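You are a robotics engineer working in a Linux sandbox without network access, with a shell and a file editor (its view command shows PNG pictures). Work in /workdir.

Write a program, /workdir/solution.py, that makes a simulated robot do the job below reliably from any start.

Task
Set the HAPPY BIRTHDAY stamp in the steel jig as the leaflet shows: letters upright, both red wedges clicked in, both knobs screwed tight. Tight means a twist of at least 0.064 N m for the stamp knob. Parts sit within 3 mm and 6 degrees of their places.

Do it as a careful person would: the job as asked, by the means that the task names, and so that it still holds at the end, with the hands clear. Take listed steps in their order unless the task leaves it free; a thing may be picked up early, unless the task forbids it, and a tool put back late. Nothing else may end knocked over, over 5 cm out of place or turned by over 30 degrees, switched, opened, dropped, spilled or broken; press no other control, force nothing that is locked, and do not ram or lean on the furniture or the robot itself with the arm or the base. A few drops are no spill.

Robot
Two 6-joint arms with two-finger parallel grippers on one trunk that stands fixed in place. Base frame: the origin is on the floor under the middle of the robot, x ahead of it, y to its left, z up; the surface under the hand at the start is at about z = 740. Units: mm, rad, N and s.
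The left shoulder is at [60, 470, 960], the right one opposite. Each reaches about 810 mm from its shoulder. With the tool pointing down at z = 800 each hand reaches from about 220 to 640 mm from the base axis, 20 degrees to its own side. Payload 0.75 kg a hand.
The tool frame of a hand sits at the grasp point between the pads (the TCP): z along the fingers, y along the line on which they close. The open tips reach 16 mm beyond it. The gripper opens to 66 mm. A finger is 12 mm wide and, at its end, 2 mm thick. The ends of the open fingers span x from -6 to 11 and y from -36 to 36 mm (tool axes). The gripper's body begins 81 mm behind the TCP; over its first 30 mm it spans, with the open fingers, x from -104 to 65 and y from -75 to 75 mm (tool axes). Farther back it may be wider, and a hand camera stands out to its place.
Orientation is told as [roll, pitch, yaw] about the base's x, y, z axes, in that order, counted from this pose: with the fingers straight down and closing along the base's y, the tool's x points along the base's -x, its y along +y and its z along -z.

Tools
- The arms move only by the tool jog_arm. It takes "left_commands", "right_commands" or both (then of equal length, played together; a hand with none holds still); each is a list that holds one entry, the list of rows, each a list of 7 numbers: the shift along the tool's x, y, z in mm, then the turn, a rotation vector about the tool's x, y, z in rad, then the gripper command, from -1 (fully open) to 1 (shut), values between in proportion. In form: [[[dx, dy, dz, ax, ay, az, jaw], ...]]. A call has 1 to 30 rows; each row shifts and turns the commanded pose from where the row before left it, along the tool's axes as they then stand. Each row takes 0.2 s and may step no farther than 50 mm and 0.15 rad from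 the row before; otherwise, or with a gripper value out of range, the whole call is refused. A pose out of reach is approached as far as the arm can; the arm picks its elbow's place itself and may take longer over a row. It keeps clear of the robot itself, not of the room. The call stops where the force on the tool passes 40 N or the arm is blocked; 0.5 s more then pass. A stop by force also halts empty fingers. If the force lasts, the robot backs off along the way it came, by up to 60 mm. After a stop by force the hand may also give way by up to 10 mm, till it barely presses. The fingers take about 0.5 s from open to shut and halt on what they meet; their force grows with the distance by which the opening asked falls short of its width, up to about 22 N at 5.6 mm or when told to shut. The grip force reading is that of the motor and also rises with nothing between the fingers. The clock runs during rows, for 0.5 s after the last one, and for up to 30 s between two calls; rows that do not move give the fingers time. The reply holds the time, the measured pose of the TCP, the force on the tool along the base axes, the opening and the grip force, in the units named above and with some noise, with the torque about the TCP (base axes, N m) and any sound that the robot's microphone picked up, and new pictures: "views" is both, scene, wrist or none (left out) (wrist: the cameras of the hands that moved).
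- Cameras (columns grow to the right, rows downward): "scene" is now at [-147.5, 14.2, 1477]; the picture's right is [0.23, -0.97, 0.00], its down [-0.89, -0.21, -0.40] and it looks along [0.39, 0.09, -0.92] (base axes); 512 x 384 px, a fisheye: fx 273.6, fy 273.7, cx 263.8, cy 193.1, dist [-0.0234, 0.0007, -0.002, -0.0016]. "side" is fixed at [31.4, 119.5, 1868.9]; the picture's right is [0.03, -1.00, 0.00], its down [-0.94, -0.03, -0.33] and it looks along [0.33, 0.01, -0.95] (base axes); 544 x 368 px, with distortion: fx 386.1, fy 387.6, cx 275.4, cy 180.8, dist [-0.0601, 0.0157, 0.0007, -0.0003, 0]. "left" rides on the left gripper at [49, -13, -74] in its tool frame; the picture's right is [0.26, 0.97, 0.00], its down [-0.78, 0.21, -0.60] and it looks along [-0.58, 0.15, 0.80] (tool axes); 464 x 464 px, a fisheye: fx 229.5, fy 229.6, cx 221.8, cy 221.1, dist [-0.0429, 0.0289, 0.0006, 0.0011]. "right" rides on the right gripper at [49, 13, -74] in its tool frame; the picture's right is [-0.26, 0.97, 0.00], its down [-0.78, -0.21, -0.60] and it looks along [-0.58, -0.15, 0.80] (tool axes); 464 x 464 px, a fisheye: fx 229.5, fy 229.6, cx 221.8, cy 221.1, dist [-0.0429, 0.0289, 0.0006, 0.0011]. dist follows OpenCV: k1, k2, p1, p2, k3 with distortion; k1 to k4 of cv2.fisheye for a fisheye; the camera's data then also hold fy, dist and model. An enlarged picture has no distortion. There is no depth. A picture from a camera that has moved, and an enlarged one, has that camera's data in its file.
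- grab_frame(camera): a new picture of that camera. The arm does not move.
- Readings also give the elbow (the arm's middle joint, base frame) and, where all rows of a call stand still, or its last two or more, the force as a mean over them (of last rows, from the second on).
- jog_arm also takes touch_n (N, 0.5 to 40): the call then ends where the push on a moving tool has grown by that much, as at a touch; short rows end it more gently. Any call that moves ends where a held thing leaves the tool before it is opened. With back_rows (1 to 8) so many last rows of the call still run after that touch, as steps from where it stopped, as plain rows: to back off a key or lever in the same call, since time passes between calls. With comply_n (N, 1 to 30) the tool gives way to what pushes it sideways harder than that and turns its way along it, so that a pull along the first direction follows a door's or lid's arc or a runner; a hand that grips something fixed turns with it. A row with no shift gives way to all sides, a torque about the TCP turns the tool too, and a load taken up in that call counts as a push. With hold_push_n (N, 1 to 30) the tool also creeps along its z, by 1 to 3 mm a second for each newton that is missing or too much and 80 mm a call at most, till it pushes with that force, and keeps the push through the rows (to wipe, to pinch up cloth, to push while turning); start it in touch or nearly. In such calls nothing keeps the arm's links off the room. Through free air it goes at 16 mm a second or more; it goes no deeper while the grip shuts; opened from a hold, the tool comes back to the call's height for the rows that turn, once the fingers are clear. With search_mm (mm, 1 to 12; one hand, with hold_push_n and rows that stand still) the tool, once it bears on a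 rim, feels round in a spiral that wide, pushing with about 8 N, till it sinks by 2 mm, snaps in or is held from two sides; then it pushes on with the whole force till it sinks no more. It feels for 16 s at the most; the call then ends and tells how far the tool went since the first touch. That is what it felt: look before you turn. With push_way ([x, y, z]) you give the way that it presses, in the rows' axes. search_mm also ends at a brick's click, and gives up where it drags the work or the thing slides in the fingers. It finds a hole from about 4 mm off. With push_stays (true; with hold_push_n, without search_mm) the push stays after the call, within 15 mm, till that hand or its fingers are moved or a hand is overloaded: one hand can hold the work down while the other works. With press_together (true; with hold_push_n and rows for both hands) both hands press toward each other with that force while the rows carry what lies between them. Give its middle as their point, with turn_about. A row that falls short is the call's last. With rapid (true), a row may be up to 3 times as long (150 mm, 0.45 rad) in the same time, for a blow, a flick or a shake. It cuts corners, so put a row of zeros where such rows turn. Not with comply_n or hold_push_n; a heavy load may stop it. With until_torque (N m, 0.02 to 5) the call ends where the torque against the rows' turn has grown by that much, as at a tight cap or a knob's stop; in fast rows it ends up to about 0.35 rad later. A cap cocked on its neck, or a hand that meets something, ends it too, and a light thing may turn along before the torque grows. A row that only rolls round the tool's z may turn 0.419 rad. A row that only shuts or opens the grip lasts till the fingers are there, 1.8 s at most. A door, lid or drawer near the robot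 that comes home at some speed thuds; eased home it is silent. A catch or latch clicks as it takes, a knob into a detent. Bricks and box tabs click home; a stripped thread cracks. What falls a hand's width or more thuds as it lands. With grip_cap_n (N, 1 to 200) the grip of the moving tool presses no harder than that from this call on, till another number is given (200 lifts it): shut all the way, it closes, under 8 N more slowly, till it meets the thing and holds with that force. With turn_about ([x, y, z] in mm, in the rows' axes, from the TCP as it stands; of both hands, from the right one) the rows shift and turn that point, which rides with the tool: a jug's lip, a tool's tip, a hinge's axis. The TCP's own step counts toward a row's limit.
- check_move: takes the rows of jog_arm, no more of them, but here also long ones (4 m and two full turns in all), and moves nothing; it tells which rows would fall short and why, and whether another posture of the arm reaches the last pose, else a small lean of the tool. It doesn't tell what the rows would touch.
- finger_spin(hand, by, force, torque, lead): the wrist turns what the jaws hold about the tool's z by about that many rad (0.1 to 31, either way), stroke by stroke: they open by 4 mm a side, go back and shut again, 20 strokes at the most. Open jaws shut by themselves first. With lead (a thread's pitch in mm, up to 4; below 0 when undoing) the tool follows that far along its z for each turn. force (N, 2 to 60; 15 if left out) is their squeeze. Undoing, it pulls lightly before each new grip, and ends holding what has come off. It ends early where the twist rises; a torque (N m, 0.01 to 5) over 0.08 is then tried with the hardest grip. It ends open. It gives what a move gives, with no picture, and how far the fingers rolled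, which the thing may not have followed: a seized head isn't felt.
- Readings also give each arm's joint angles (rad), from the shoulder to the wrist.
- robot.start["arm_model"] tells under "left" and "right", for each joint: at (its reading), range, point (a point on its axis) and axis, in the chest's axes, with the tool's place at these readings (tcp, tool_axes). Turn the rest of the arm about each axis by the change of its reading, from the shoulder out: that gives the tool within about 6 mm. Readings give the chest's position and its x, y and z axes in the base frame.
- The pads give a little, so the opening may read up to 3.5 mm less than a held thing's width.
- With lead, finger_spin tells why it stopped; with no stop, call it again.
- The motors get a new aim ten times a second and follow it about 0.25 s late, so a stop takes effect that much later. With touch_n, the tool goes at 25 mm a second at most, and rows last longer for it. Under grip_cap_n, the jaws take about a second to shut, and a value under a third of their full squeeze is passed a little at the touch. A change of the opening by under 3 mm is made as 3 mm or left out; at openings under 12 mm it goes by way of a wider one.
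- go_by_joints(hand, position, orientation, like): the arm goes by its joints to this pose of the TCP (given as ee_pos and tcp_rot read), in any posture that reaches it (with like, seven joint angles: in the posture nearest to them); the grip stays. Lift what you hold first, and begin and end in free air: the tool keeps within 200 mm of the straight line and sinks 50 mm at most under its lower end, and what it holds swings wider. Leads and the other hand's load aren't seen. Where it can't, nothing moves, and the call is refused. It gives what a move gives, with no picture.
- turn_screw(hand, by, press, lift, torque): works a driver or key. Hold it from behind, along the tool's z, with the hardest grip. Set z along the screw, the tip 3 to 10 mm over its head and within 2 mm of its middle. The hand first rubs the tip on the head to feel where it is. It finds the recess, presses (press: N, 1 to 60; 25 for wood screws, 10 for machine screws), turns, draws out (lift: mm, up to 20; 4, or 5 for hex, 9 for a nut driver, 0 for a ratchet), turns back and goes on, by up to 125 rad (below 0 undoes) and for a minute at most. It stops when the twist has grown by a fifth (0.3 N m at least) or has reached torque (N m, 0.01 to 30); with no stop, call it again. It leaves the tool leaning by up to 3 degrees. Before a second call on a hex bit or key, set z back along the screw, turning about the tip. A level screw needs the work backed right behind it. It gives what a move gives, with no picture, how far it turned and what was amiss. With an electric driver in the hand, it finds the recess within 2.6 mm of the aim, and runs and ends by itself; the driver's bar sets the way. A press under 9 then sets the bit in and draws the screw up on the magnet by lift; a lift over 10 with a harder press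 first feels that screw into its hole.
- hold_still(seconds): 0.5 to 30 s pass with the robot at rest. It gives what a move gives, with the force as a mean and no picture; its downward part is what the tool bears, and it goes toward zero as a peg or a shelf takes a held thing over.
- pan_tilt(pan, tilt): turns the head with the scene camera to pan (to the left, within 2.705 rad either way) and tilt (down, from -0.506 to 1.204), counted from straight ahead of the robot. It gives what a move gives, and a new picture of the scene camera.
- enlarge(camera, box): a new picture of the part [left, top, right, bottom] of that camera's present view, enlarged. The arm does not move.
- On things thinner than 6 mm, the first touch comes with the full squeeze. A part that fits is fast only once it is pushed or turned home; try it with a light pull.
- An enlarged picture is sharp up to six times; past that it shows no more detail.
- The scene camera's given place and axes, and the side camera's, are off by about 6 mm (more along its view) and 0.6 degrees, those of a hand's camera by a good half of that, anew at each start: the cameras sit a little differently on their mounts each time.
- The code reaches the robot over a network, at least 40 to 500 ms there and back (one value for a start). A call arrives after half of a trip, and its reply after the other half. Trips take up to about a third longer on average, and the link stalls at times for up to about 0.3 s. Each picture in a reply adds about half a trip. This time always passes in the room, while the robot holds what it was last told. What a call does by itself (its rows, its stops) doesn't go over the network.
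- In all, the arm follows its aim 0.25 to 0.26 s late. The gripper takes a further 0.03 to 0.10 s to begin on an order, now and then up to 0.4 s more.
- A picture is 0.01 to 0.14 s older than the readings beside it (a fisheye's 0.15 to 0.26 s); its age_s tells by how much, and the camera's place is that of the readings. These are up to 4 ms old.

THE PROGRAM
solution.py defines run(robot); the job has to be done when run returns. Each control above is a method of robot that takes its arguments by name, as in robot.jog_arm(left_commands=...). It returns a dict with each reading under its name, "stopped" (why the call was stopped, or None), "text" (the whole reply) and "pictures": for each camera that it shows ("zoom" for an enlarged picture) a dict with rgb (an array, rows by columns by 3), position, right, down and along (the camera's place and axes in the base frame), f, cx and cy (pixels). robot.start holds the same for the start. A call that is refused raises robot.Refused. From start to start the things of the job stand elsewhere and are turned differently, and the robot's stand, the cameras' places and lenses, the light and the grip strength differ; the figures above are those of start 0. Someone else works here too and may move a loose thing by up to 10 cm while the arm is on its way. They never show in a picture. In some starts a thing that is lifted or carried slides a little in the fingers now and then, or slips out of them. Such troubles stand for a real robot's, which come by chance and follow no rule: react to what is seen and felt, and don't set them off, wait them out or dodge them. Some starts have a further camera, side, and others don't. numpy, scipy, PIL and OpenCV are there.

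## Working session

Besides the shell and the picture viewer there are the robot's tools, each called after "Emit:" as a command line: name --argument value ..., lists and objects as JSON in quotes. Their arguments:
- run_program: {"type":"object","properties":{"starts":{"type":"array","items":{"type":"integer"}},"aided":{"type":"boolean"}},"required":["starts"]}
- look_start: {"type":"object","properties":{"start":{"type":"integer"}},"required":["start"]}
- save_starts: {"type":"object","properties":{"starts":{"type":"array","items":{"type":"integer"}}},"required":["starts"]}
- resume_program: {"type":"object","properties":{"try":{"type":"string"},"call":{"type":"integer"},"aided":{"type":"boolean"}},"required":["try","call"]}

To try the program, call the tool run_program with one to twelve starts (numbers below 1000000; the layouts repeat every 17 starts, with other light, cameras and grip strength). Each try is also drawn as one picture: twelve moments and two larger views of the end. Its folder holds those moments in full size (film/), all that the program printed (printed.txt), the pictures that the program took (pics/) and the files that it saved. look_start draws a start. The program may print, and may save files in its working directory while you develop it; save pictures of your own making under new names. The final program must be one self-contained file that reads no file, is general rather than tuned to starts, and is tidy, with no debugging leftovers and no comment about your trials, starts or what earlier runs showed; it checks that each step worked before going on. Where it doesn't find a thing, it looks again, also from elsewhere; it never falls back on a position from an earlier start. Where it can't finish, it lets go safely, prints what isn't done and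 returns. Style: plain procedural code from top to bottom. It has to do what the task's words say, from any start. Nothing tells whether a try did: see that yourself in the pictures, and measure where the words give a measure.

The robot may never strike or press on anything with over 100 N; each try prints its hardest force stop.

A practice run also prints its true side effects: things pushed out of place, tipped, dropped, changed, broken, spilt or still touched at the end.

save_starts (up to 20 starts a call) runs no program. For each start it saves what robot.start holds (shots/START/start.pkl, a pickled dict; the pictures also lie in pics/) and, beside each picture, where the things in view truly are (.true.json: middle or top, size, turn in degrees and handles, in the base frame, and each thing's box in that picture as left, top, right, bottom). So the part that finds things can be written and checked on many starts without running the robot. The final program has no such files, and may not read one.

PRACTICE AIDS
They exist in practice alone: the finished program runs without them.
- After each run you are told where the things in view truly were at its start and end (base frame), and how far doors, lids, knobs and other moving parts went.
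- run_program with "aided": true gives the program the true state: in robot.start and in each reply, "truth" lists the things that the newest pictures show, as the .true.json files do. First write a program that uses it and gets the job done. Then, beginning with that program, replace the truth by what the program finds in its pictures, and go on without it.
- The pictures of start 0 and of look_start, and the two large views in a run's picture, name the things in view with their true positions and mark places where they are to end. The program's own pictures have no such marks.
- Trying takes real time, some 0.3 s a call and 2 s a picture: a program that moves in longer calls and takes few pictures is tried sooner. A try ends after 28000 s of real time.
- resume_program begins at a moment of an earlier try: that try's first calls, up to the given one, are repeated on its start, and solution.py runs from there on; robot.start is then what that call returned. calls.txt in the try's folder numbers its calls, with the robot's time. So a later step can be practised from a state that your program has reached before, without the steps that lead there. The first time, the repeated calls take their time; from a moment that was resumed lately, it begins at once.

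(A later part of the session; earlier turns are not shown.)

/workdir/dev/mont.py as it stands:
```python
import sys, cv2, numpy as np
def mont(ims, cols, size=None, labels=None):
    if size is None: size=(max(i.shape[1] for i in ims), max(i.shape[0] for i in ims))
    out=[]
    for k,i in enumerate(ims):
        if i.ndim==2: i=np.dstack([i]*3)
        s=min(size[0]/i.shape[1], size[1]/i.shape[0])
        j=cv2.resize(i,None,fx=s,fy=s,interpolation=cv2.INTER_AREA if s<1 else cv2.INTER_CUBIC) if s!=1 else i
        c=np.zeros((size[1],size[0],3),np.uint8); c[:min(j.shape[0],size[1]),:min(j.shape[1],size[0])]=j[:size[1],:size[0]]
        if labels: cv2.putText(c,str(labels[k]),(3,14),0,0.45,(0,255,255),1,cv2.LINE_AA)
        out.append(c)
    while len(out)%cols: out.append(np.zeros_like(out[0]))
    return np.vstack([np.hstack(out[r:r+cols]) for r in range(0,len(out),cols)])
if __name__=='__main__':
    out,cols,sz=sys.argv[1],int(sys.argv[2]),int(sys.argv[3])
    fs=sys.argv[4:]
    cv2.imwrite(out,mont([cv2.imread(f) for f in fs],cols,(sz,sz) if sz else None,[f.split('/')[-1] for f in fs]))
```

View /workdir/pics/b.png

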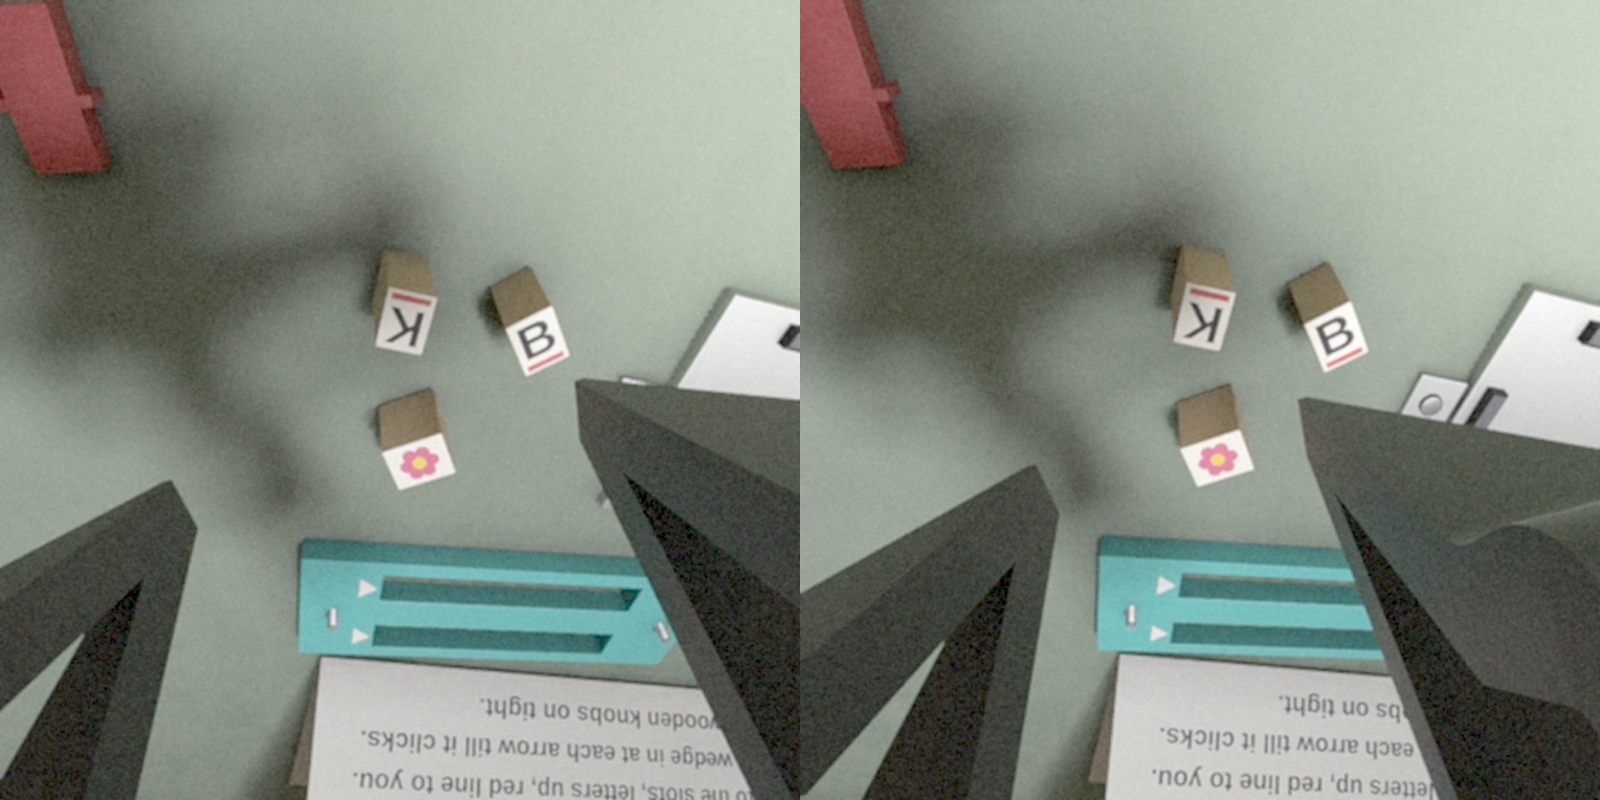

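View /workdir/pics/a.png

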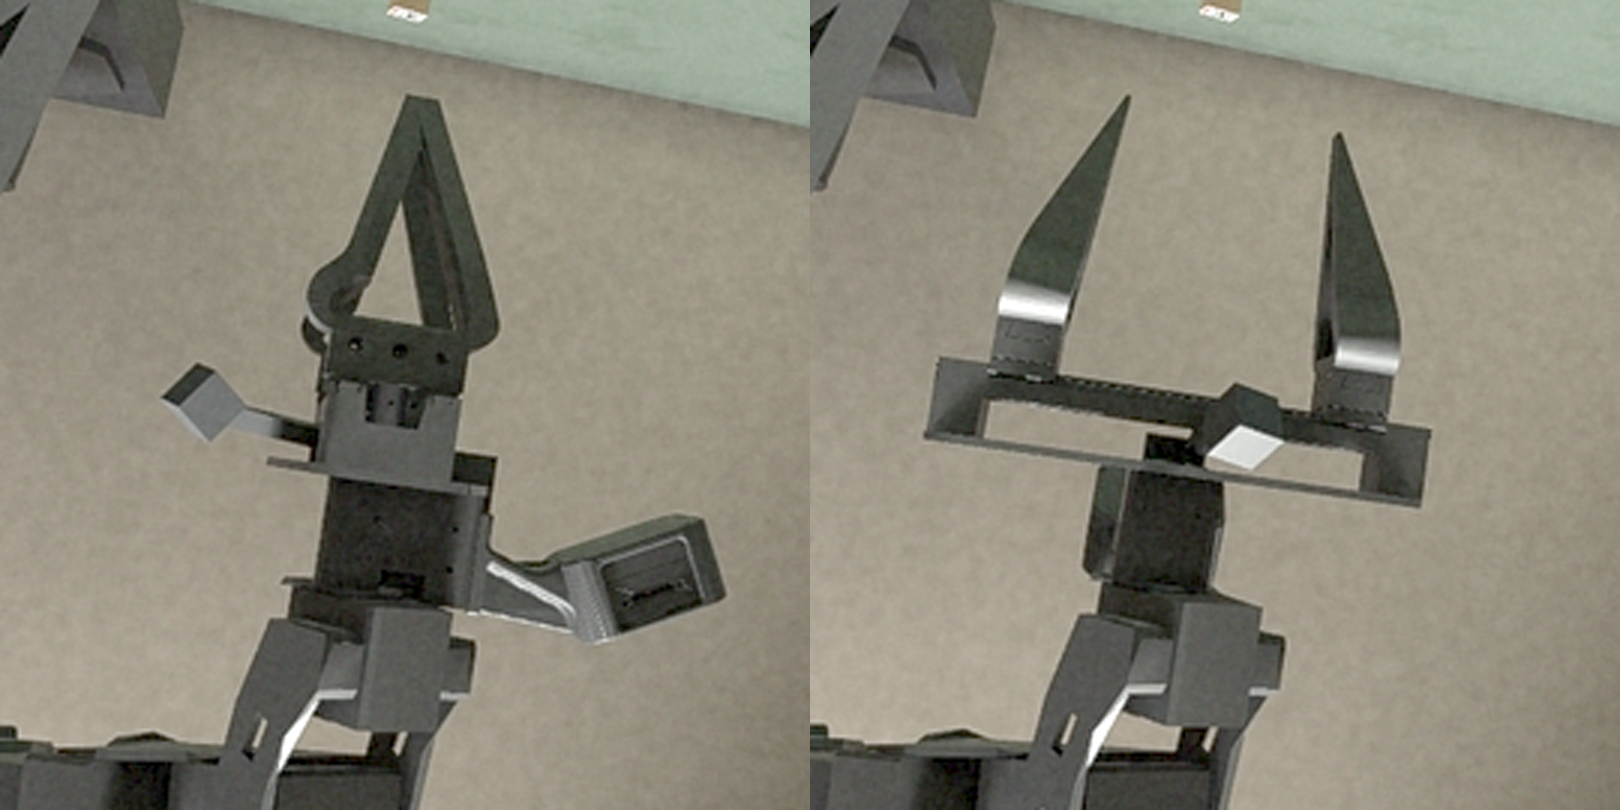

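```bash
cd /workdir && ls -la . dev runs && cat dev/base.py && cat dev/rig.py
```

```text
.:
total 40
drwxr-xr-x  7 agent agent 4096 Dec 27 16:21 .
drwxr-xr-x 22 root  root  4096 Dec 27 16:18 ..
drwxr-xr-x  2 agent agent 4096 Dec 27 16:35 dev
drwxr-xr-x  2 agent agent 4096 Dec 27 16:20 pics
drwxr-xr-x 10 agent agent 4096 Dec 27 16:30 runs
drwxr-xr-x 19 agent agent 4096 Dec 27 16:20 shots
-rw-r--r--  1 agent agent 9243 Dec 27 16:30 solution.py
drwxr-xr-x  3 agent agent 4096 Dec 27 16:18 start0

dev:
total 72
drwxr-xr-x 2 agent agent 4096 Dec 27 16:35 .
drwxr-xr-x 7 agent agent 4096 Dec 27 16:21 ..
-rw-r--r-- 1 agent agent 4439 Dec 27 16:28 base.py
-rw-r--r-- 1 agent agent 2489 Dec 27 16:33 calib_data.py
-rw-r--r-- 1 agent agent 2581 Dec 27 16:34 calib_fit.py
-rw-r--r-- 1 agent agent 2107 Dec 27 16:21 explore1.py
-rw-r--r-- 1 agent agent 1361 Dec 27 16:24 explore2.py
-rw-r--r-- 1 agent agent 1718 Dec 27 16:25 explore3.py
-rw-r--r-- 1 agent agent 2084 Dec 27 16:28 explore4.py
-rw-r--r-- 1 agent agent 1988 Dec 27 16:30 explore5.py
-rw-r--r-- 1 agent agent 2580 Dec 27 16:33 glyph.py
-rw-r--r-- 1 agent agent 1566 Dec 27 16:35 m_frame.py
-rw-r--r-- 1 agent agent 3911 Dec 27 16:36 m_rest.py
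-rw-r--r-- 1 agent agent 5119 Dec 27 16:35 meas.py
-rw-r--r-- 1 agent agent 1006 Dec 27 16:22 mont.py
-rw-r--r-- 1 agent agent 2816 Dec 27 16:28 rig.py

runs:
total 40
drwxr-xr-x 10 agent agent 4096 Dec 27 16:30 .
drwxr-xr-x  7 agent agent 4096 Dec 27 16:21 ..
drwxr-xr-x  3 agent agent 4096 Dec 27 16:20 002_start6
drwxr-xr-x  4 agent agent 4096 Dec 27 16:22 003_start0
drwxr-xr-x  4 agent agent 4096 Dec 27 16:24 004_start0
drwxr-xr-x  4 agent agent 4096 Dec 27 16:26 005_start0
drwxr-xr-x  4 agent agent 4096 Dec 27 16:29 006_start0
drwxr-xr-x  4 agent agent 4096 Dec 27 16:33 007_start0
drwxr-xr-x  4 agent agent 4096 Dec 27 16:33 007_start13
drwxr-xr-x  4 agent agent 4096 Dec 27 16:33 007_start3
import math, pickle, time
import cv2
import numpy as np
from scipy.spatial.transform import Rotation

DOWN = np.diag([-1.0, 1.0, -1.0])

def rot(v):
    return Rotation.from_rotvec(np.asarray(v, float)).as_matrix()
def rotvec(R):
    return Rotation.from_matrix(R).as_rotvec()
def rpy_to_R(rpy):
    return Rotation.from_euler('xyz', rpy).as_matrix() @ DOWN
def R_to_rpy(R):
    return Rotation.from_matrix(R @ DOWN.T).as_euler('xyz')

def cam_R(pic):
    M = np.array([pic['right'], pic['down'], pic['along']], float).T
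    u, _, vt = np.linalg.svd(M)
    return u @ vt

def project(pic, P):
    q = (np.asarray(P, float) - pic['position']) @ cam_R(pic)
    x, y, z = q[..., 0], q[..., 1], q[..., 2]
    model = pic.get('model')
    if model == 'fisheye':
        r = np.hypot(x, y) + 1e-9
        t = np.arctan2(r, z)
        k = pic['dist']
        d = t * (1 + k[0]*t**2 + k[1]*t**4 + k[2]*t**6 + k[3]*t**8) / r
        u, v = x*d, y*d
    else:
        u, v = x/z, y/z
        if model == 'radial':
            k1, k2, p1, p2, k3 = pic['dist']
            r2 = u*u + v*v
            s = 1 + k1*r2 + k2*r2**2 + k3*r2**3
            u, v = u*s + 2*p1*u*v + p2*(r2 + 2*u*u), v*s + p1*(r2 + 2*v*v) + 2*p2*u*v
    return np.stack([pic['f']*u + pic['cx'], pic.get('fy', pic['f'])*v + pic['cy']], -1)

def rays(pic, uv):
    uv = np.asarray(uv, float)
    u = (uv[..., 0] - pic['cx'])/pic['f']; v = (uv[..., 1] - pic['cy'])/pic.get('fy', pic['f'])
    model = pic.get('model')
    if model == 'fisheye':
        d = np.hypot(u, v) + 1e-9
        k = pic['dist']; t = d.copy()
        for _ in range(12):
            t = t - (t*(1 + k[0]*t**2 + k[1]*t**4 + k[2]*t**6 + k[3]*t**8) - d)/(1 + 3*k[0]*t**2 + 5*k[1]*t**4 + 7*k[2]*t**6 + 9*k[3]*t**8)
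        q = np.stack([u/d*np.sin(t), v/d*np.sin(t), np.cos(t)], -1)
    else:
        if model == 'radial':
            k1, k2, p1, p2, k3 = pic['dist']; x, y = u.copy(), v.copy()
            for _ in range(12):
                r2 = x*x + y*y
                s = 1 + k1*r2 + k2*r2**2 + k3*r2**3
                x, y = (u - 2*p1*x*y - p2*(r2 + 2*x*x))/s, (v - p1*(r2 + 2*y*y) - 2*p2*x*y)/s
            u, v = x, y
        q = np.stack([u, v, np.ones_like(u)], -1)
        q /= np.linalg.norm(q, axis=-1, keepdims=True)
    return q @ cam_R(pic).T

def on_plane(pic, uv, z):
    d = rays(pic, uv)
    return pic['position'] + d*((z - pic['position'][2])/d[..., 2])[..., None]


JOINTS = [0, 1, 3, 4, 5, 6]
MIRROR = {'left': np.array([-1, 1, 1, -1, 1, -1.0]), 'right': np.ones(6)}
SHOULDER = {'left': np.array([60, 470, 960.0]), 'right': np.array([60, -470, 960.0])}
Q_LOW = np.array([-3.054, -1.815, 0.035, -3.054, -1.833, -3.054])
Q_HIGH = np.array([3.054, 1.222, 3.107, 3.054, 2.199, 3.054])
UPPER, FORE, HAND = np.array([59.55, 0, 300.0]), 300.0, 199.8

def rz(a):
    c, s = math.cos(a), math.sin(a)
    return np.array([[c, -s, 0], [s, c, 0], [0, 0, 1.0]])
def ry(a):
    c, s = math.cos(a), math.sin(a)
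    return np.array([[c, 0, s], [0, 1.0, 0], [-s, 0, c]])
def rx(a):
    c, s = math.cos(a), math.sin(a)
    return np.array([[1.0, 0, 0], [0, c, -s], [0, s, c]])
def wrap(a):
    return (a + np.pi) % (2*np.pi) - np.pi

def fk(h, q, jac=False):
    R1 = rz(q[0]); R2 = R1 @ ry(q[1]); R3 = R2 @ ry(q[2]); R4 = R3 @ rz(q[3]); R5 = R4 @ ry(q[4]); R = R5 @ rz(q[5])
    s = SHOULDER[h]; e = s + R2 @ UPPER; w = e + FORE*R3[:, 2]; p = w + HAND*R[:, 2]
    if not jac: return p, R
    axes = np.array([R1[:, 2], R1[:, 1], R1[:, 1], R3[:, 2], R4[:, 1], R[:, 2]])
    return p, R, np.vstack([np.cross(axes, p - np.array([s, s, e, w, w, w])).T, axes.T])

def ik(h, p, R, near=None):
    w = p - HAND*R[:, 2] - SHOULDER[h]
    L = np.linalg.norm(UPPER); d = np.linalg.norm(w); lean = math.atan2(UPPER[0], UPPER[2])
    c = (d*d - L*L - FORE*FORE)/(2*L*FORE)
    if abs(c) > 1: return None
    bend = math.acos(c)
    q1 = math.atan2(w[1], w[0])
    q2 = math.atan2(math.hypot(w[0], w[1]), w[2]) - math.atan2(FORE*math.sin(bend), L + FORE*c) - lean
    q3 = bend + lean
    M = (rz(q1) @ ry(q2 + q3)).T @ R
    q4, q5, q6 = math.atan2(M[1, 2], M[0, 2]), math.acos(np.clip(M[2, 2], -1, 1)), math.atan2(M[2, 1], -M[2, 0])
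    q = np.array([q1, q2, q3, q4, q5, q6])
    if near is not None:
        alt = np.array([q1, q2, q3, q4 + np.pi, -q5, q6 + np.pi])
        q, alt = near + wrap(q - near), near + wrap(alt - near)
        if np.abs(alt - near).sum() < np.abs(q - near).sum(): q = alt
    return q

LOG = []
def pose(r, h):
    return np.array(r[h + '_ee_pos'], float), rpy_to_R(r[h + '_tcp_rot'])
def qof(r, h):
    q = np.array(r[h + '_joint angles'])[JOINTS]*MIRROR[h]
    p, R = pose(r, h)
    p1, R1, J = fk(h, q, True)
    W = np.r_[[1/0.05]*3, [1/0.0003]*3]
    A = np.vstack([J*W[:, None], np.eye(6)/0.001])
    return q + np.linalg.lstsq(A, np.r_[np.r_[p - p1, rotvec(R @ R1.T)]*W, np.zeros(6)], rcond=None)[0]
def tilt_R(az, tilt, roll=0.0):
    """fingers lean toward azimuth az by tilt (deg), rolled about tool z"""
    return rot([0, 0, np.radians(az)]) @ rot([0, -np.radians(tilt), 0]) @ DOWN @ rot([0, 0, np.radians(roll)])

class Rig:
    def __init__(s, robot):
        s.robot = robot
        s.qc = {h: qof(robot.start, h) for h in ('left', 'right')}
        s.jaw = {'left': -1, 'right': -1}
        s.last = robot.start
    def play(s, h, qs, still=0, quiet=False, **kw):
        p0, R0 = fk(h, s.qc[h])
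        rows = []
        for q in qs:
            p, R = fk(h, q)
            rows.append([*(R0.T @ (p - p0)), *rotvec(R0.T @ R), s.jaw[h]])
            p0, R0 = p, R
        rows += [[0]*6 + [s.jaw[h]]]*still
        for i in range(0, len(rows), 30):
            r = s.robot.jog_arm(**{h + '_commands': [[[float(v) for v in row] for row in rows[i:i + 30]]]}, **kw)
            if 'out of reach' in r['text']: print('!!', r['text'])
        if len(qs): s.qc[h] = np.array(qs[-1])
        pm, Rm = pose(r, h)
        if not quiet: print(h, 'cmd', p0.round(1), 'err', (pm - p0).round(1), np.degrees(rotvec(Rm @ R0.T)).round(2), 'F', r[h + '_ft_force'], r['stopped'], r['time_s'])
        r.pop('truth', None)
        LOG.append(('go', h, s.qc[h].copy(), len(rows), r)); s.last = r
        return r
    def goq(s, h, q, step=45, **kw):
        q0 = s.qc[h]
        ps = [fk(h, q0 + (q - q0)*u) for u in np.linspace(0, 1, 11)]
        n = max(max(np.linalg.norm(a[0] - b[0])/step, np.linalg.norm(rotvec(a[1].T @ b[1]))/0.14) for a, b in zip(ps, ps[1:]))*10
        n = max(n, np.abs(q - q0).max()/0.25)
        n = max(1, int(np.ceil(1.5*n)))
        u = np.linspace(0, 1, n + 1)[1:]; u = u*u*(3 - 2*u)
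        return s.play(h, [q0 + (q - q0)*a for a in u], **kw)
    def go(s, h, p, R, **kw):
        return s.goq(h, ik(h, np.array(p, float), R), **kw)
    def snap(s, cam, box=None, tag=None):
        r = s.robot.grab_frame(camera=cam) if box is None else s.robot.enlarge(camera=cam, box=[int(round(b)) for b in box])
        LOG.append(('pic', cam, tag, r, s.last))
        return r['pictures'][cam if box is None else 'zoom']
    def zoom_at(s, cam, pic, P, half, tag=None):
        u, v = project(pic, P)
        H, W = pic['rgb'].shape[:2]
        u = np.clip(u, half, W - half); v = np.clip(v, half, H - half)
        return s.snap(cam, [u - half, v - half, u + half, v + half], tag)
```

```bash
cd /workdir && cat dev/glyph.py && cat dev/meas.py && cat dev/calib_fit.py
```

```text
from base import *

def bar(x0, x1, y0, y1):
    return [(x0, y0), (x1, y0), (x1, y1), (x0, y1)]

def slant(x0, y0, x1, y1, width):
    return [(x0, y0), (x0 + width, y0), (x1 + width, y1), (x1, y1)]

def bowl(right, y0, y1):
    a = np.linspace(-np.pi/2, np.pi/2, 13)
    r, y = (y1 - y0)/2, (y0 + y1)/2
    outer = [(-5, y0), *zip(right - r + r*np.cos(a), y + r*np.sin(a)), (-5, y1)]
    inner = [(-5, y0 + 2.1), *zip(right - r - 0.6 + (r - 2.1)*np.cos(a), y + (r - 2.1)*np.sin(a)), (-5, y1 - 2.1)]
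    return outer + inner[::-1]

STEM = bar(-5.3, -2.6, -4.7, 8.2)
GLYPHS = {
    'A': [slant(-6.3, -4.7, -1.6, 8.2, 2.7), slant(3.6, -4.7, -1.1, 8.2, 2.7), bar(-3.5, 3.5, -1.4, 0.6)],
    'B': [STEM, bowl(5.3, 1.0, 8.2), bowl(6.0, -4.7, 3.0)],
    'D': [STEM, bowl(6.1, -4.7, 8.2)],
    'H': [STEM, bar(2.8, 5.5, -4.7, 8.2), bar(-3, 3, 0.8, 3.1)],
    'I': [bar(-1.35, 1.35, -4.7, 8.2)],
    'P': [bar(-4.9, -2.2, -4.7, 8.2), bowl(5.8, -0.1, 8.2)],
    'R': [STEM, bowl(5.6, 0.2, 8.2), slant(3.4, -4.7, 0.0, 0.8, 3.0)],
    'T': [bar(-5.5, 5.5, 6.1, 8.2), bar(-1.35, 1.35, -4.7, 8.2)],
    'Y': [bar(-1.35, 1.35, -4.7, 0.8), slant(-1.4, 0.6, -5.9, 8.2, 2.8), slant(-1.4, 0.6, 3.1, 8.2, 2.8)],
    'E': [bar(-4.9, -2.2, -4.7, 8.2), bar(-4, 5.2, 6.1, 8.2), bar(-4, 4.6, 0.8, 2.9), bar(-4, 5.5, -4.7, -2.6)],
    'F': [bar(-4.4, -1.7, -4.7, 8.2), bar(-4, 5.1, 6.1, 8.2), bar(-4, 4.8, 0.0, 2.1)],
    'K': [STEM, slant(-5.0, 0.2, 3.0, 8.2, 3.1), slant(3.4, -4.7, -2.3, 2.5, 3.2)],
    'L': [bar(-4.4, -1.7, -4.7, 8.2), bar(-4, 5.2, -4.7, -2.6)],
}

def draw_top(letter):
    """A stamp's top face at 10 px a mm, 32 mm square, white all round"""
    im = np.full((321, 321, 3), 240, np.uint8)
    px = lambda pts: np.round((np.array(pts)*[10, -10] + 160)*16).astype(np.int32)
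    if letter == '*':
        for a in np.arange(6)*np.pi/3:
            cv2.circle(im, tuple(px([4.7*np.cos(a), 4.7*np.sin(a)])), 31*16, (215, 70, 100), -1, cv2.LINE_AA, 4)
        cv2.circle(im, tuple(px([0, 0])), 29*16, (245, 190, 70), -1, cv2.LINE_AA, 4)
    else:
        for poly in GLYPHS[letter]:
            cv2.fillPoly(im, [px(poly)], (35, 35, 35), cv2.LINE_AA, 4)
        cv2.fillPoly(im, [px(bar(-6.7, 6.7, -8.9, -6.8))], (200, 50, 55), cv2.LINE_AA, 4)
    return im

def ortho(pic, c, yaw, half, res, z, img=None):
    g = np.arange(-half, half + 1e-6, res)
    X, Y = np.meshgrid(g, -g)
    P = np.stack([X, Y, 0*X], -1) @ rz(yaw).T + [c[0], c[1], z]
    uv = project(pic, P).astype(np.float32)
    return cv2.remap(pic['rgb'] if img is None else img, uv[..., 0], uv[..., 1], cv2.INTER_CUBIC)
import sys; sys.path.insert(0,'dev')
from glyph import *
from mont import mont
exec(open('dev/rig.py').read())
from scipy.optimize import least_squares
from scipy.ndimage import gaussian_filter1d
np.set_printoptions(suppress=True,linewidth=200,precision=2)
OFF=np.radians([-0.59,-0.06,0.27,1.32,-0.2,0.5]); MOUNT=np.r_[-1.46,4.56,0.05,np.radians([0.41,-0.29,-0.07])]
def moved(pic,x):
    R=rot(x[3:])@cam_R(pic)
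    return dict(pic,position=pic['position']+x[:3],right=R[:,0],down=R[:,1],along=R[:,2])
def fixed(pic,r,h='right'):
    q=qof(r,h); p,R=fk(h,q); cp=R.T@(pic['position']-p); cR=R.T@cam_R(pic)
    p,R=fk(h,q+OFF); C=R@rot(MOUNT[3:])@cR
    return dict(pic,position=p+R@(cp+MOUNT[:3]),right=C[:,0],down=C[:,1],along=C[:,2])
def zooms(run,tag):
    L=pickle.load(open(f'runs/{run}/log.pkl','rb'))
    return [fixed(e[3]['pictures']['zoom'],e[4]) for e in L if e[0]=='pic' and e[2]==tag and 'zoom' in e[3]['pictures']]
def tri(obs):
    A=np.zeros((3,3));b=np.zeros(3)
    for p,uv in obs:
        d=rays(p,uv); M=np.eye(3)-np.outer(d,d); A+=M; b+=M@p['position']
    return np.linalg.solve(A,b)
def hull(pts):
    from scipy.spatial import ConvexHull
    e=ConvexHull(pts).equations
    return np.unique(e.round(6),axis=0)
def box(x0,x1,y0,y1,z0,z1):
    return np.array([[x,y,z] for x in(x0,x1) for y in(y0,y1) for z in(z0,z1)],float)
def prism(a,b):
    a=np.array(a,float);b=np.array(b,float)
    return np.concatenate([np.stack([a,np.roll(a,-1,0)],1),np.stack([b,np.roll(b,-1,0)],1),np.stack([a,b],1)])
def rect(x0,x1,y0,y1,z): return [(x0,y0,z),(x1,y0,z),(x1,y1,z),(x0,y1,z)]
def hidden(c,P,solids):
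    out=np.zeros(len(P),bool)
    for s in solids:
        a=s[:,:3]@c+s[:,3]+0.15; b=P@s[:,:3].T+s[:,3]+0.15
        t=a/(a-b+1e-12)
        lo=np.where((a>0)&(b<=0),t,0).max(1); hi=np.where((a<=0)&(b>0),t,1).min(1)
        out|=(lo<hi)&~((a>0)&(b>0)).any(1)
    return out
def find_edges(pic,uv,tv,W,L=4):
    if 'log' not in pic:
        l=np.log(pic['rgb'].astype(np.float32)+12); m=l.mean(2,keepdims=True)
        pic['log']=np.concatenate([m,2*(l-m)],2)
    n=np.stack([-tv[:,1],tv[:,0]],1); s=np.arange(-W-3,W+3.1,0.5)
    g=uv[:,None,None]+s[None,:,None,None]*n[:,None,None]+np.arange(-L,L+1)[None,None,:,None]*tv[:,None,None]
    g=g.astype(np.float32).reshape(len(uv),-1,2)
    prof=cv2.remap(pic['log'],g[...,0],g[...,1],cv2.INTER_LINEAR,borderMode=cv2.BORDER_REPLICATE).reshape(len(uv),len(s),-1,4).mean(2)
    lin=cv2.remap(pic['rgb'].astype(np.float32),g[...,0],g[...,1],cv2.INTER_LINEAR,borderMode=cv2.BORDER_REPLICATE).reshape(len(uv),len(s),-1,3).mean(2)
    d=np.linalg.norm(gaussian_filter1d(lin,2,axis=1,order=1),axis=2)[:,6:-6]; s=s[6:-6]
    k=(d*np.exp(-0.5*(s/W/0.8)**2))[:,1:-1].argmax(1)+1; i=np.arange(len(uv))
    a,b,c=d[i,k-1],d[i,k],d[i,k+1]
    ok=(b>=a)&(b>=c)&(b>1.0)
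    return uv+n*(s[k]+0.25*np.clip((a-c)/(a-2*b+c-1e-9),-1,1))[:,None],n,ok
def measure(model,x0,free,pics,spacing=2.5,Ws=(14,8,5,3,3),slack=(0.7,0.004),out='pics/a.png',cols=3):
    names=list(x0); x=dict(x0); cams=np.zeros((len(pics),6))
    def world(x):
        E,S=model(x); R=rz(np.radians(x['yaw']))@ry(np.radians(x.get('pitch',0))); t=np.array([x['x'],x['y'],x['z']])
        return E@R.T+t,[s@R.T+t for s in S]
    for W in Ws:
        E,S=world(x); S=[hull(s) for s in S]; obs=[]
        idx=np.concatenate([[(i,u) for u in (np.arange(n)+0.5)/n] for i,n in enumerate(np.maximum(1,np.linalg.norm(E[:,1]-E[:,0],axis=1)//spacing).astype(int))])
        ii,uu=idx[:,0].astype(int),idx[:,1:]
        for k,p in enumerate(pics):
            pc=moved(p,cams[k]); P=E[ii,0]*(1-uu)+E[ii,1]*uu
            uv=project(pc,P); tv=project(pc,P+1e-3*(E[ii,1]-E[ii,0]))-uv; tv/=np.linalg.norm(tv,axis=1,keepdims=True)
            H,Wd=p['rgb'].shape[:2]
            v=~hidden(pc['position'],P,S)&(uv.min(1)>8)&(uv[:,0]<Wd-8)&(uv[:,1]<H-8)&((P-pc['position'])@pc['along']>10)
            j=np.flatnonzero(v); U,n,ok=find_edges(p,uv[j],tv[j],W)
            obs.append((j[ok],U[ok],n[ok]))
        def res(z):
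            y=dict(x); y.update(zip(free,z)); E,_=world(y); P=E[ii,0]*(1-uu)+E[ii,1]*uu; c=z[len(free):].reshape(-1,6)
            r=[((project(moved(p,c[k]),P[j])-U)*n).sum(1)/0.5 for k,(p,(j,U,n)) in enumerate(zip(pics,obs))]
            return np.r_[np.concatenate(r),(c/np.repeat(slack,3)).ravel(),0.1*(z[:len(free)]-[x0[f] for f in free])]
        r=least_squares(res,np.r_[[x[f] for f in free],cams.ravel()],loss='cauchy',f_scale=max(1,W/3),x_scale='jac')
        x.update(zip(free,r.x)); cams=r.x[len(free):].reshape(-1,6)
    print({k:round(float(v),2) for k,v in x.items()},'med px',np.median(np.abs(r.fun))*0.5); print(cams*[1,1,1,57,57,57])
    E,_=world(x); P=E[ii,0]*(1-uu)+E[ii,1]*uu; ims=[]
    for k,p in enumerate(pics):
        im=cv2.resize((255*(p['rgb'][...,::-1]/255.)**0.7).astype(np.uint8),None,fx=1.15,fy=1.15)
        for u in project(moved(p,cams[k]),P[obs[k][0]]): cv2.circle(im,tuple(np.round(((u+.5)*1.15-.5)*16).astype(int)),16,(0,255,255),-1,cv2.LINE_AA,4)
        ims.append(im)
    cv2.imwrite(out,mont(ims,cols))
    return x,[moved(p,c) for p,c in zip(pics,cams)]
import sys; sys.path.insert(0,'dev')
from glyph import *
from scipy.optimize import least_squares
np.set_printoptions(suppress=True,linewidth=200,precision=2)
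def gravity(h,q):
    R1 = rz(q[0]); R2 = R1 @ ry(q[1]); R3 = R2 @ ry(q[2]); R4 = R3 @ rz(q[3]); R5 = R4 @ ry(q[4]); R = R5 @ rz(q[5])
    s = SHOULDER[h]; e = s + R2 @ UPPER; w = e + FORE*R3[:, 2]
    axes = np.array([R1[:, 2], R1[:, 1], R1[:, 1], R3[:, 2], R4[:, 1], R[:, 2]]); pts=[s,s,e,w,w,w]
    ms=[(1,0.8,s+R2@[20,0,206]),(2,0.32,e+100*R3[:,2]),(3,0.41,e+250*R3[:,2]),(4,0.11,w+45*R[:,2]),(5,0.75,w+R@[-8,0,110])]
    return np.array([sum(m*np.cross(c-pts[j],[0,0,-9.81e-3])@axes[j] for k,m,c in ms if k>=j) for j in range(6)])
def fit(S,D,h,use):
    D=[d for d in D if d['h']==h and len(d['M'])>=2]
    names=dict(off=6,mount=6,base=6,comp=6,back=6,lag=6,scale=6)
    sig=dict(off=[.05]*6,mount=[3,3,3,.01,.01,.01],base=[3,3,3,.01,.01,.01],comp=[.02]*6,back=[.02]*6,lag=[.01]*6,scale=[.02]*6)
    use=use.split(); s=np.concatenate([sig[u] for u in use])
    for d in D:
        d['g']=gravity(h,d['q']); p,R=fk(h,d['q']); d['cp']=R.T@(d['pic']['position']-p); d['cR']=R.T@cam_R(d['pic'])
        d['P']=np.array([S[m[0]][1] for m in d['M']]); d['U']=np.array([m[1] for m in d['M']])
    nl=len(S)*2
    def res(x,full=False):
        v={u:np.zeros(6) for u in names}
        for i,u in enumerate(use): v[u]=(x[:len(s)]*s)[6*i:6*i+6]
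        dl=np.c_[x[len(s):].reshape(-1,2)*0.3,np.zeros(len(S))]
        out=[]
        for d in D:
            q=d['q']+v['off']+v['comp']*d['g']+v['back']*np.tanh(d['g']/0.05)+v['lag']*np.tanh((d['qc']-d['q'])/0.003)+v['scale']*d['q']
            p,R=fk(h,q)
            B=rot(v['base'][3:]); p=B@(p-SHOULDER[h])+SHOULDER[h]+v['base'][:3]; R=B@R
            C=R@rot(v['mount'][3:])@d['cR']
            pic=dict(d['pic'],position=p+R@(d['cp']+v['mount'][:3]),right=C[:,0],down=C[:,1],along=C[:,2])
            out.append((project(pic,d['P']+dl[[m[0] for m in d['M']]])-d['U']).ravel())
        if full: return v,out
        return np.r_[np.concatenate(out)/0.3,x]
    r=least_squares(res,np.zeros(len(s)+nl),loss='soft_l1')
    v,out=res(r.x,True); o=np.concatenate(out)
    print(h,use,'rms px %.2f med %.2f'%(o.std(),np.median(np.abs(o))*1.48),len(o))
    for u in use: print('     ',u,v[u]*([1,1,1,57.3,57.3,57.3] if u in('mount','base') else 57.3))
if __name__=='__main__':
  for run in ('007_start0','007_start3','007_start13'):
    S,D=pickle.load(open(f'runs/{run}/cal.pkl','rb')); print(run)
    for h in ('left','right'):
        for use in sys.argv[1:]: fit(S,D,h,use)
```

View /workdir/start0/pics/000_scene.png

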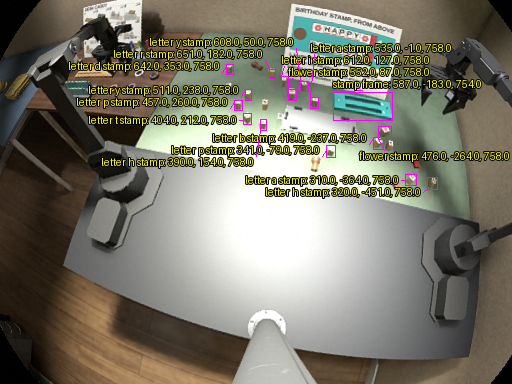

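```bash
cd /workdir && cat dev/explore5.py dev/mont.py && ls runs/006_start0/pics | head -80 && ls runs/005_start0/pics | head -60 && ls runs/004_start0/pics && cat shots/0/pics/*scene.true.json | head -c 2500
```

```text
def run(robot):
    np.set_printoptions(suppress=True, linewidth=200)
    g = Rig(robot)
    truth = robot.start.get('truth')
    rng = np.random.default_rng(1)
    for h, s in (('left', 1), ('right', -1)):
        g.go(h, [250, s*520, 1000], tilt_R(0, 0), quiet=True)
    r = robot.pan_tilt(pan=0, tilt=0.87)
    sc = r['pictures']['scene']; LOG.append(('pic', 'scene', 'full', r, r))
    for x in (350, 620):
        for y in (330, 0, -330):
            g.zoom_at('scene', sc, [x, y, 760], 56, 'tile')
    for h, s in (('right', -1), ('left', 1)):
        g.go(h, [400, s*300, 900], tilt_R(-s*30, 10), quiet=True)
        pic = g.snap(h, tag='fingers')
        for jaw in (-1, -0.3, 0.4, 1):
            g.jaw[h] = jaw
            r = g.play(h, [], still=4, quiet=True)
            print(jaw, r[h + '_width'])
            g.snap(h, tag='fingers')
            g.snap(h, [110, 70, 334, 294], tag='fingers')
        g.jaw[h] = -1
        n = 0
        while n < 22:
            P = np.array([rng.uniform(300, 560), s*rng.uniform(-120, 400), 760])
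            az = np.degrees(math.atan2(P[1] - s*470, P[0] - 60)) + rng.uniform(-70, 70)
            tilt = rng.uniform(0, 40)
            R = tilt_R(az, tilt, rng.uniform(-100, 100) if tilt < 20 else 0)
            p = P - R[:, 2]*rng.uniform(100, 150)
            q = ik(h, p, R)
            if q is None or q[2] < 0.5 or np.abs(q[[3, 5]]).max() > 2.6 or q[4] < 0.25 or (p - 104*R[:, 0] - 110*R[:, 2])[0] > 600: continue
            if min(fk(h, g.qc[h] + (q - g.qc[h])*u)[0][2] for u in np.linspace(0, 1, 11)) < 825: continue
            if max(fk(h, g.qc[h] + (q - g.qc[h])*u)[0][0] for u in np.linspace(0, 1, 11)) > 540: continue
            g.goq(h, q, still=1, quiet=True)
            g.snap(h, tag='cal')
            n += 1
        g.go(h, fk(h, g.qc[h])[0]*[1, 1, 0] + [-30, s*30, 900], fk(h, g.qc[h])[1], quiet=True)
        g.go(h, [250, s*520, 1000], tilt_R(0, 0), quiet=True)
    pickle.dump((truth, LOG), open('log.pkl', 'wb'))
import sys, cv2, numpy as np
def mont(ims, cols, size=None, labels=None):
    if size is None: size=(max(i.shape[1] for i in ims), max(i.shape[0] for i in ims))
    out=[]
    for k,i in enumerate(ims):
        if i.ndim==2: i=np.dstack([i]*3)
        s=min(size[0]/i.shape[1], size[1]/i.shape[0])
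        j=cv2.resize(i,None,fx=s,fy=s,interpolation=cv2.INTER_AREA if s<1 else cv2.INTER_CUBIC) if s!=1 else i
        c=np.zeros((size[1],size[0],3),np.uint8); c[:min(j.shape[0],size[1]),:min(j.shape[1],size[0])]=j[:size[1],:size[0]]
        if labels: cv2.putText(c,str(labels[k]),(3,14),0,0.45,(0,255,255),1,cv2.LINE_AA)
        out.append(c)
    while len(out)%cols: out.append(np.zeros_like(out[0]))
    return np.vstack([np.hstack(out[r:r+cols]) for r in range(0,len(out),cols)])
if __name__=='__main__':
    out,cols,sz=sys.argv[1],int(sys.argv[2]),int(sys.argv[3])
    fs=sys.argv[4:]
    cv2.imwrite(out,mont([cv2.imread(f) for f in fs],cols,(sz,sz) if sz else None,[f.split('/')[-1] for f in fs]))
000_left.json
000_left.png
000_right.json
000_right.png
000_scene.json
000_scene.png
000_side.json
000_side.png
005_right.json
005_right.png
006_zoom.json
006_zoom.png
011_right.json
011_right.png
012_zoom.json
012_zoom.png
017_right.json
017_right.png
018_zoom.json
018_zoom.png
023_right.json
023_right.png
024_zoom.json
024_zoom.png
029_right.json
029_right.png
030_zoom.json
030_zoom.png
035_right.json
035_right.png
036_zoom.json
036_zoom.png
041_right.json
041_right.png
042_zoom.json
042_zoom.png
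047_right.json
047_right.png
048_zoom.json
048_zoom.png
053_right.json
053_right.png
054_zoom.json
054_zoom.png
000_left.json
000_left.png
000_right.json
000_right.png
000_scene.json
000_scene.png
000_side.json
000_side.png
005_right.json
005_right.png
006_zoom.json
006_zoom.png
011_right.json
011_right.png
012_zoom.json
012_zoom.png
017_right.json
017_right.png
018_zoom.json
018_zoom.png
023_right.json
023_right.png
024_zoom.json
024_zoom.png
029_right.json
029_right.png
030_zoom.json
030_zoom.png
035_right.json
035_right.png
036_zoom.json
036_zoom.png
041_right.json
041_right.png
042_zoom.json
042_zoom.png
047_right.json
047_right.png
048_zoom.json
048_zoom.png
053_right.json
053_right.png
054_zoom.json
054_zoom.png
059_right.json
059_right.png
060_zoom.json
060_zoom.png
065_right.json
065_right.png
066_zoom.json
066_zoom.png
071_right.json
071_right.png
072_zoom.json
072_zoom.png
077_right.json
077_right.png
078_zoom.json
078_zoom.png
000_left.json
000_left.png
000_right.json
000_right.png
000_scene.json
000_scene.png
000_side.json
000_side.png
058_scene.json
058_scene.png
059_zoom.json
059_zoom.png
060_side.json
060_side.png
061_zoom.json
061_zoom.png
065_left.json
065_left.png
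066_zoom.json
066_zoom.png
068_left.json
068_left.png
069_zoom.json
069_zoom.png
072_left.json
072_left.png
073_zoom.json
073_zoom.png
075_left.json
075_left.png
076_zoom.json
076_zoom.png
079_left.json
079_left.png
080_zoom.json
080_zoom.png
{"time_s": 0.0, "things": [{"name": "stamp frame", "centre": [587.0, -183.0, 754.0], "size": [228.0, 80.0, 28.0], "yaw": -84.0, "tilt": 0, "foot_top_z": [740.0, 768.0], "box": [333, 92, 392, 120]}, {"name": "flower stamp", "centre": [552.0, 87.0, 758.0], "size": [24.0, 20.0, 36.0], "yaw": 15.0, "tilt": 0, "foot_top_z": [740.0, 776.0], "box": [288, 89, 296, 100]}, {"name": "letter h stamp", "centre": [320.0, -451.0, 758.0], "size": [16.0, 20.0, 36.0], "yaw": -106.0, "tilt": 0, "foot_top_z": [740.0, 776.0], "box": [427, 177, 437, 189]}, {"name": "letter a stamp", "centre": [310.0, -364.0, 758.0], "size": [16.0, 20.0, 36.0], "yaw": -36.0, "tilt": 0, "foot_top_z": [740.0, 776.0], "box": [405, 174, 416, 185]}, {"name": "letter p stamp", "centre": [341.0, -79.0, 758.0], "size": [16.0, 20.0, 36.0], "yaw": -2.0, "tilt": 0, "foot_top_z": [740.0, 776.0], "box": [326, 145, 335, 157]}, {"name": "letter p stamp", "centre": [457.0, 260.0, 758.0], "size": [16.0, 20.0, 36.0], "yaw": -176.0, "tilt": 0, "foot_top_z": [740.0, 776.0], "box": [234, 100, 242, 110]}, {"name": "letter y stamp", "centre": [511.0, 238.0, 758.0], "size": [16.0, 20.0, 36.0], "yaw": -146.0, "tilt": 0, "foot_top_z": [740.0, 776.0], "box": [245, 89, 251, 100]}, {"name": "flower stamp", "centre": [476.0, -264.0, 758.0], "size": [24.0, 20.0, 36.0], "yaw": 123.0, "tilt": 0, "foot_top_z": [740.0, 776.0], "box": [378, 126, 391, 139]}, {"name": "letter b stamp", "centre": [419.0, -237.0, 758.0], "size": [16.0, 20.0, 36.0], "yaw": 132.0, "tilt": 0, "foot_top_z": [740.0, 776.0], "box": [373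, 137, 383, 149]}, {"name": "letter i stamp", "centre": [612.0, 127.0, 758.0], "size": [16.0, 20.0, 36.0], "yaw": 81.0, "tilt": 0, "foot_top_z": [740.0, 776.0], "box": [281, 76, 288, 87]}, {"name": "letter r stamp", "centre": [651.0, 182.0, 758.0], "size": [16.0, 20.0, 36.0], "yaw": -177.0, "tilt": 0, "foot_top_z": [740.0, 776.0], "box": [269, 69, 275, 78]}, {"name": "letter t stamp", "centre": [404.0, 212.0, 758.0], "size": [16.0, 20.0, 36.0], "yaw": 139.0, "tilt": 0, "foot_top_z": [740.0, 776.0], "box": [243, 113, 251, 124]}, {"name": "letter h stamp", "centre": [390.0, 154.0, 758.0], "size": [16.0, 20.0, 36.0], "yaw": -175.0, "tilt": 0, "foot_top_z": [740.0, 776.0], "box": [260, 119, 266, 130]}, {"name": "letter d stamp", "centre": [642.0, 353.0, 758.0], "size": [16.0, 20.0, 36.0], "yaw": 180.0, "tilt": 0, "foot_top_z": [740.0, 776.0], "box": [226, 64, 233, 74]}, {"name": "letter a stamp", "centre": [535.0, -1.0, 758.0], "
```

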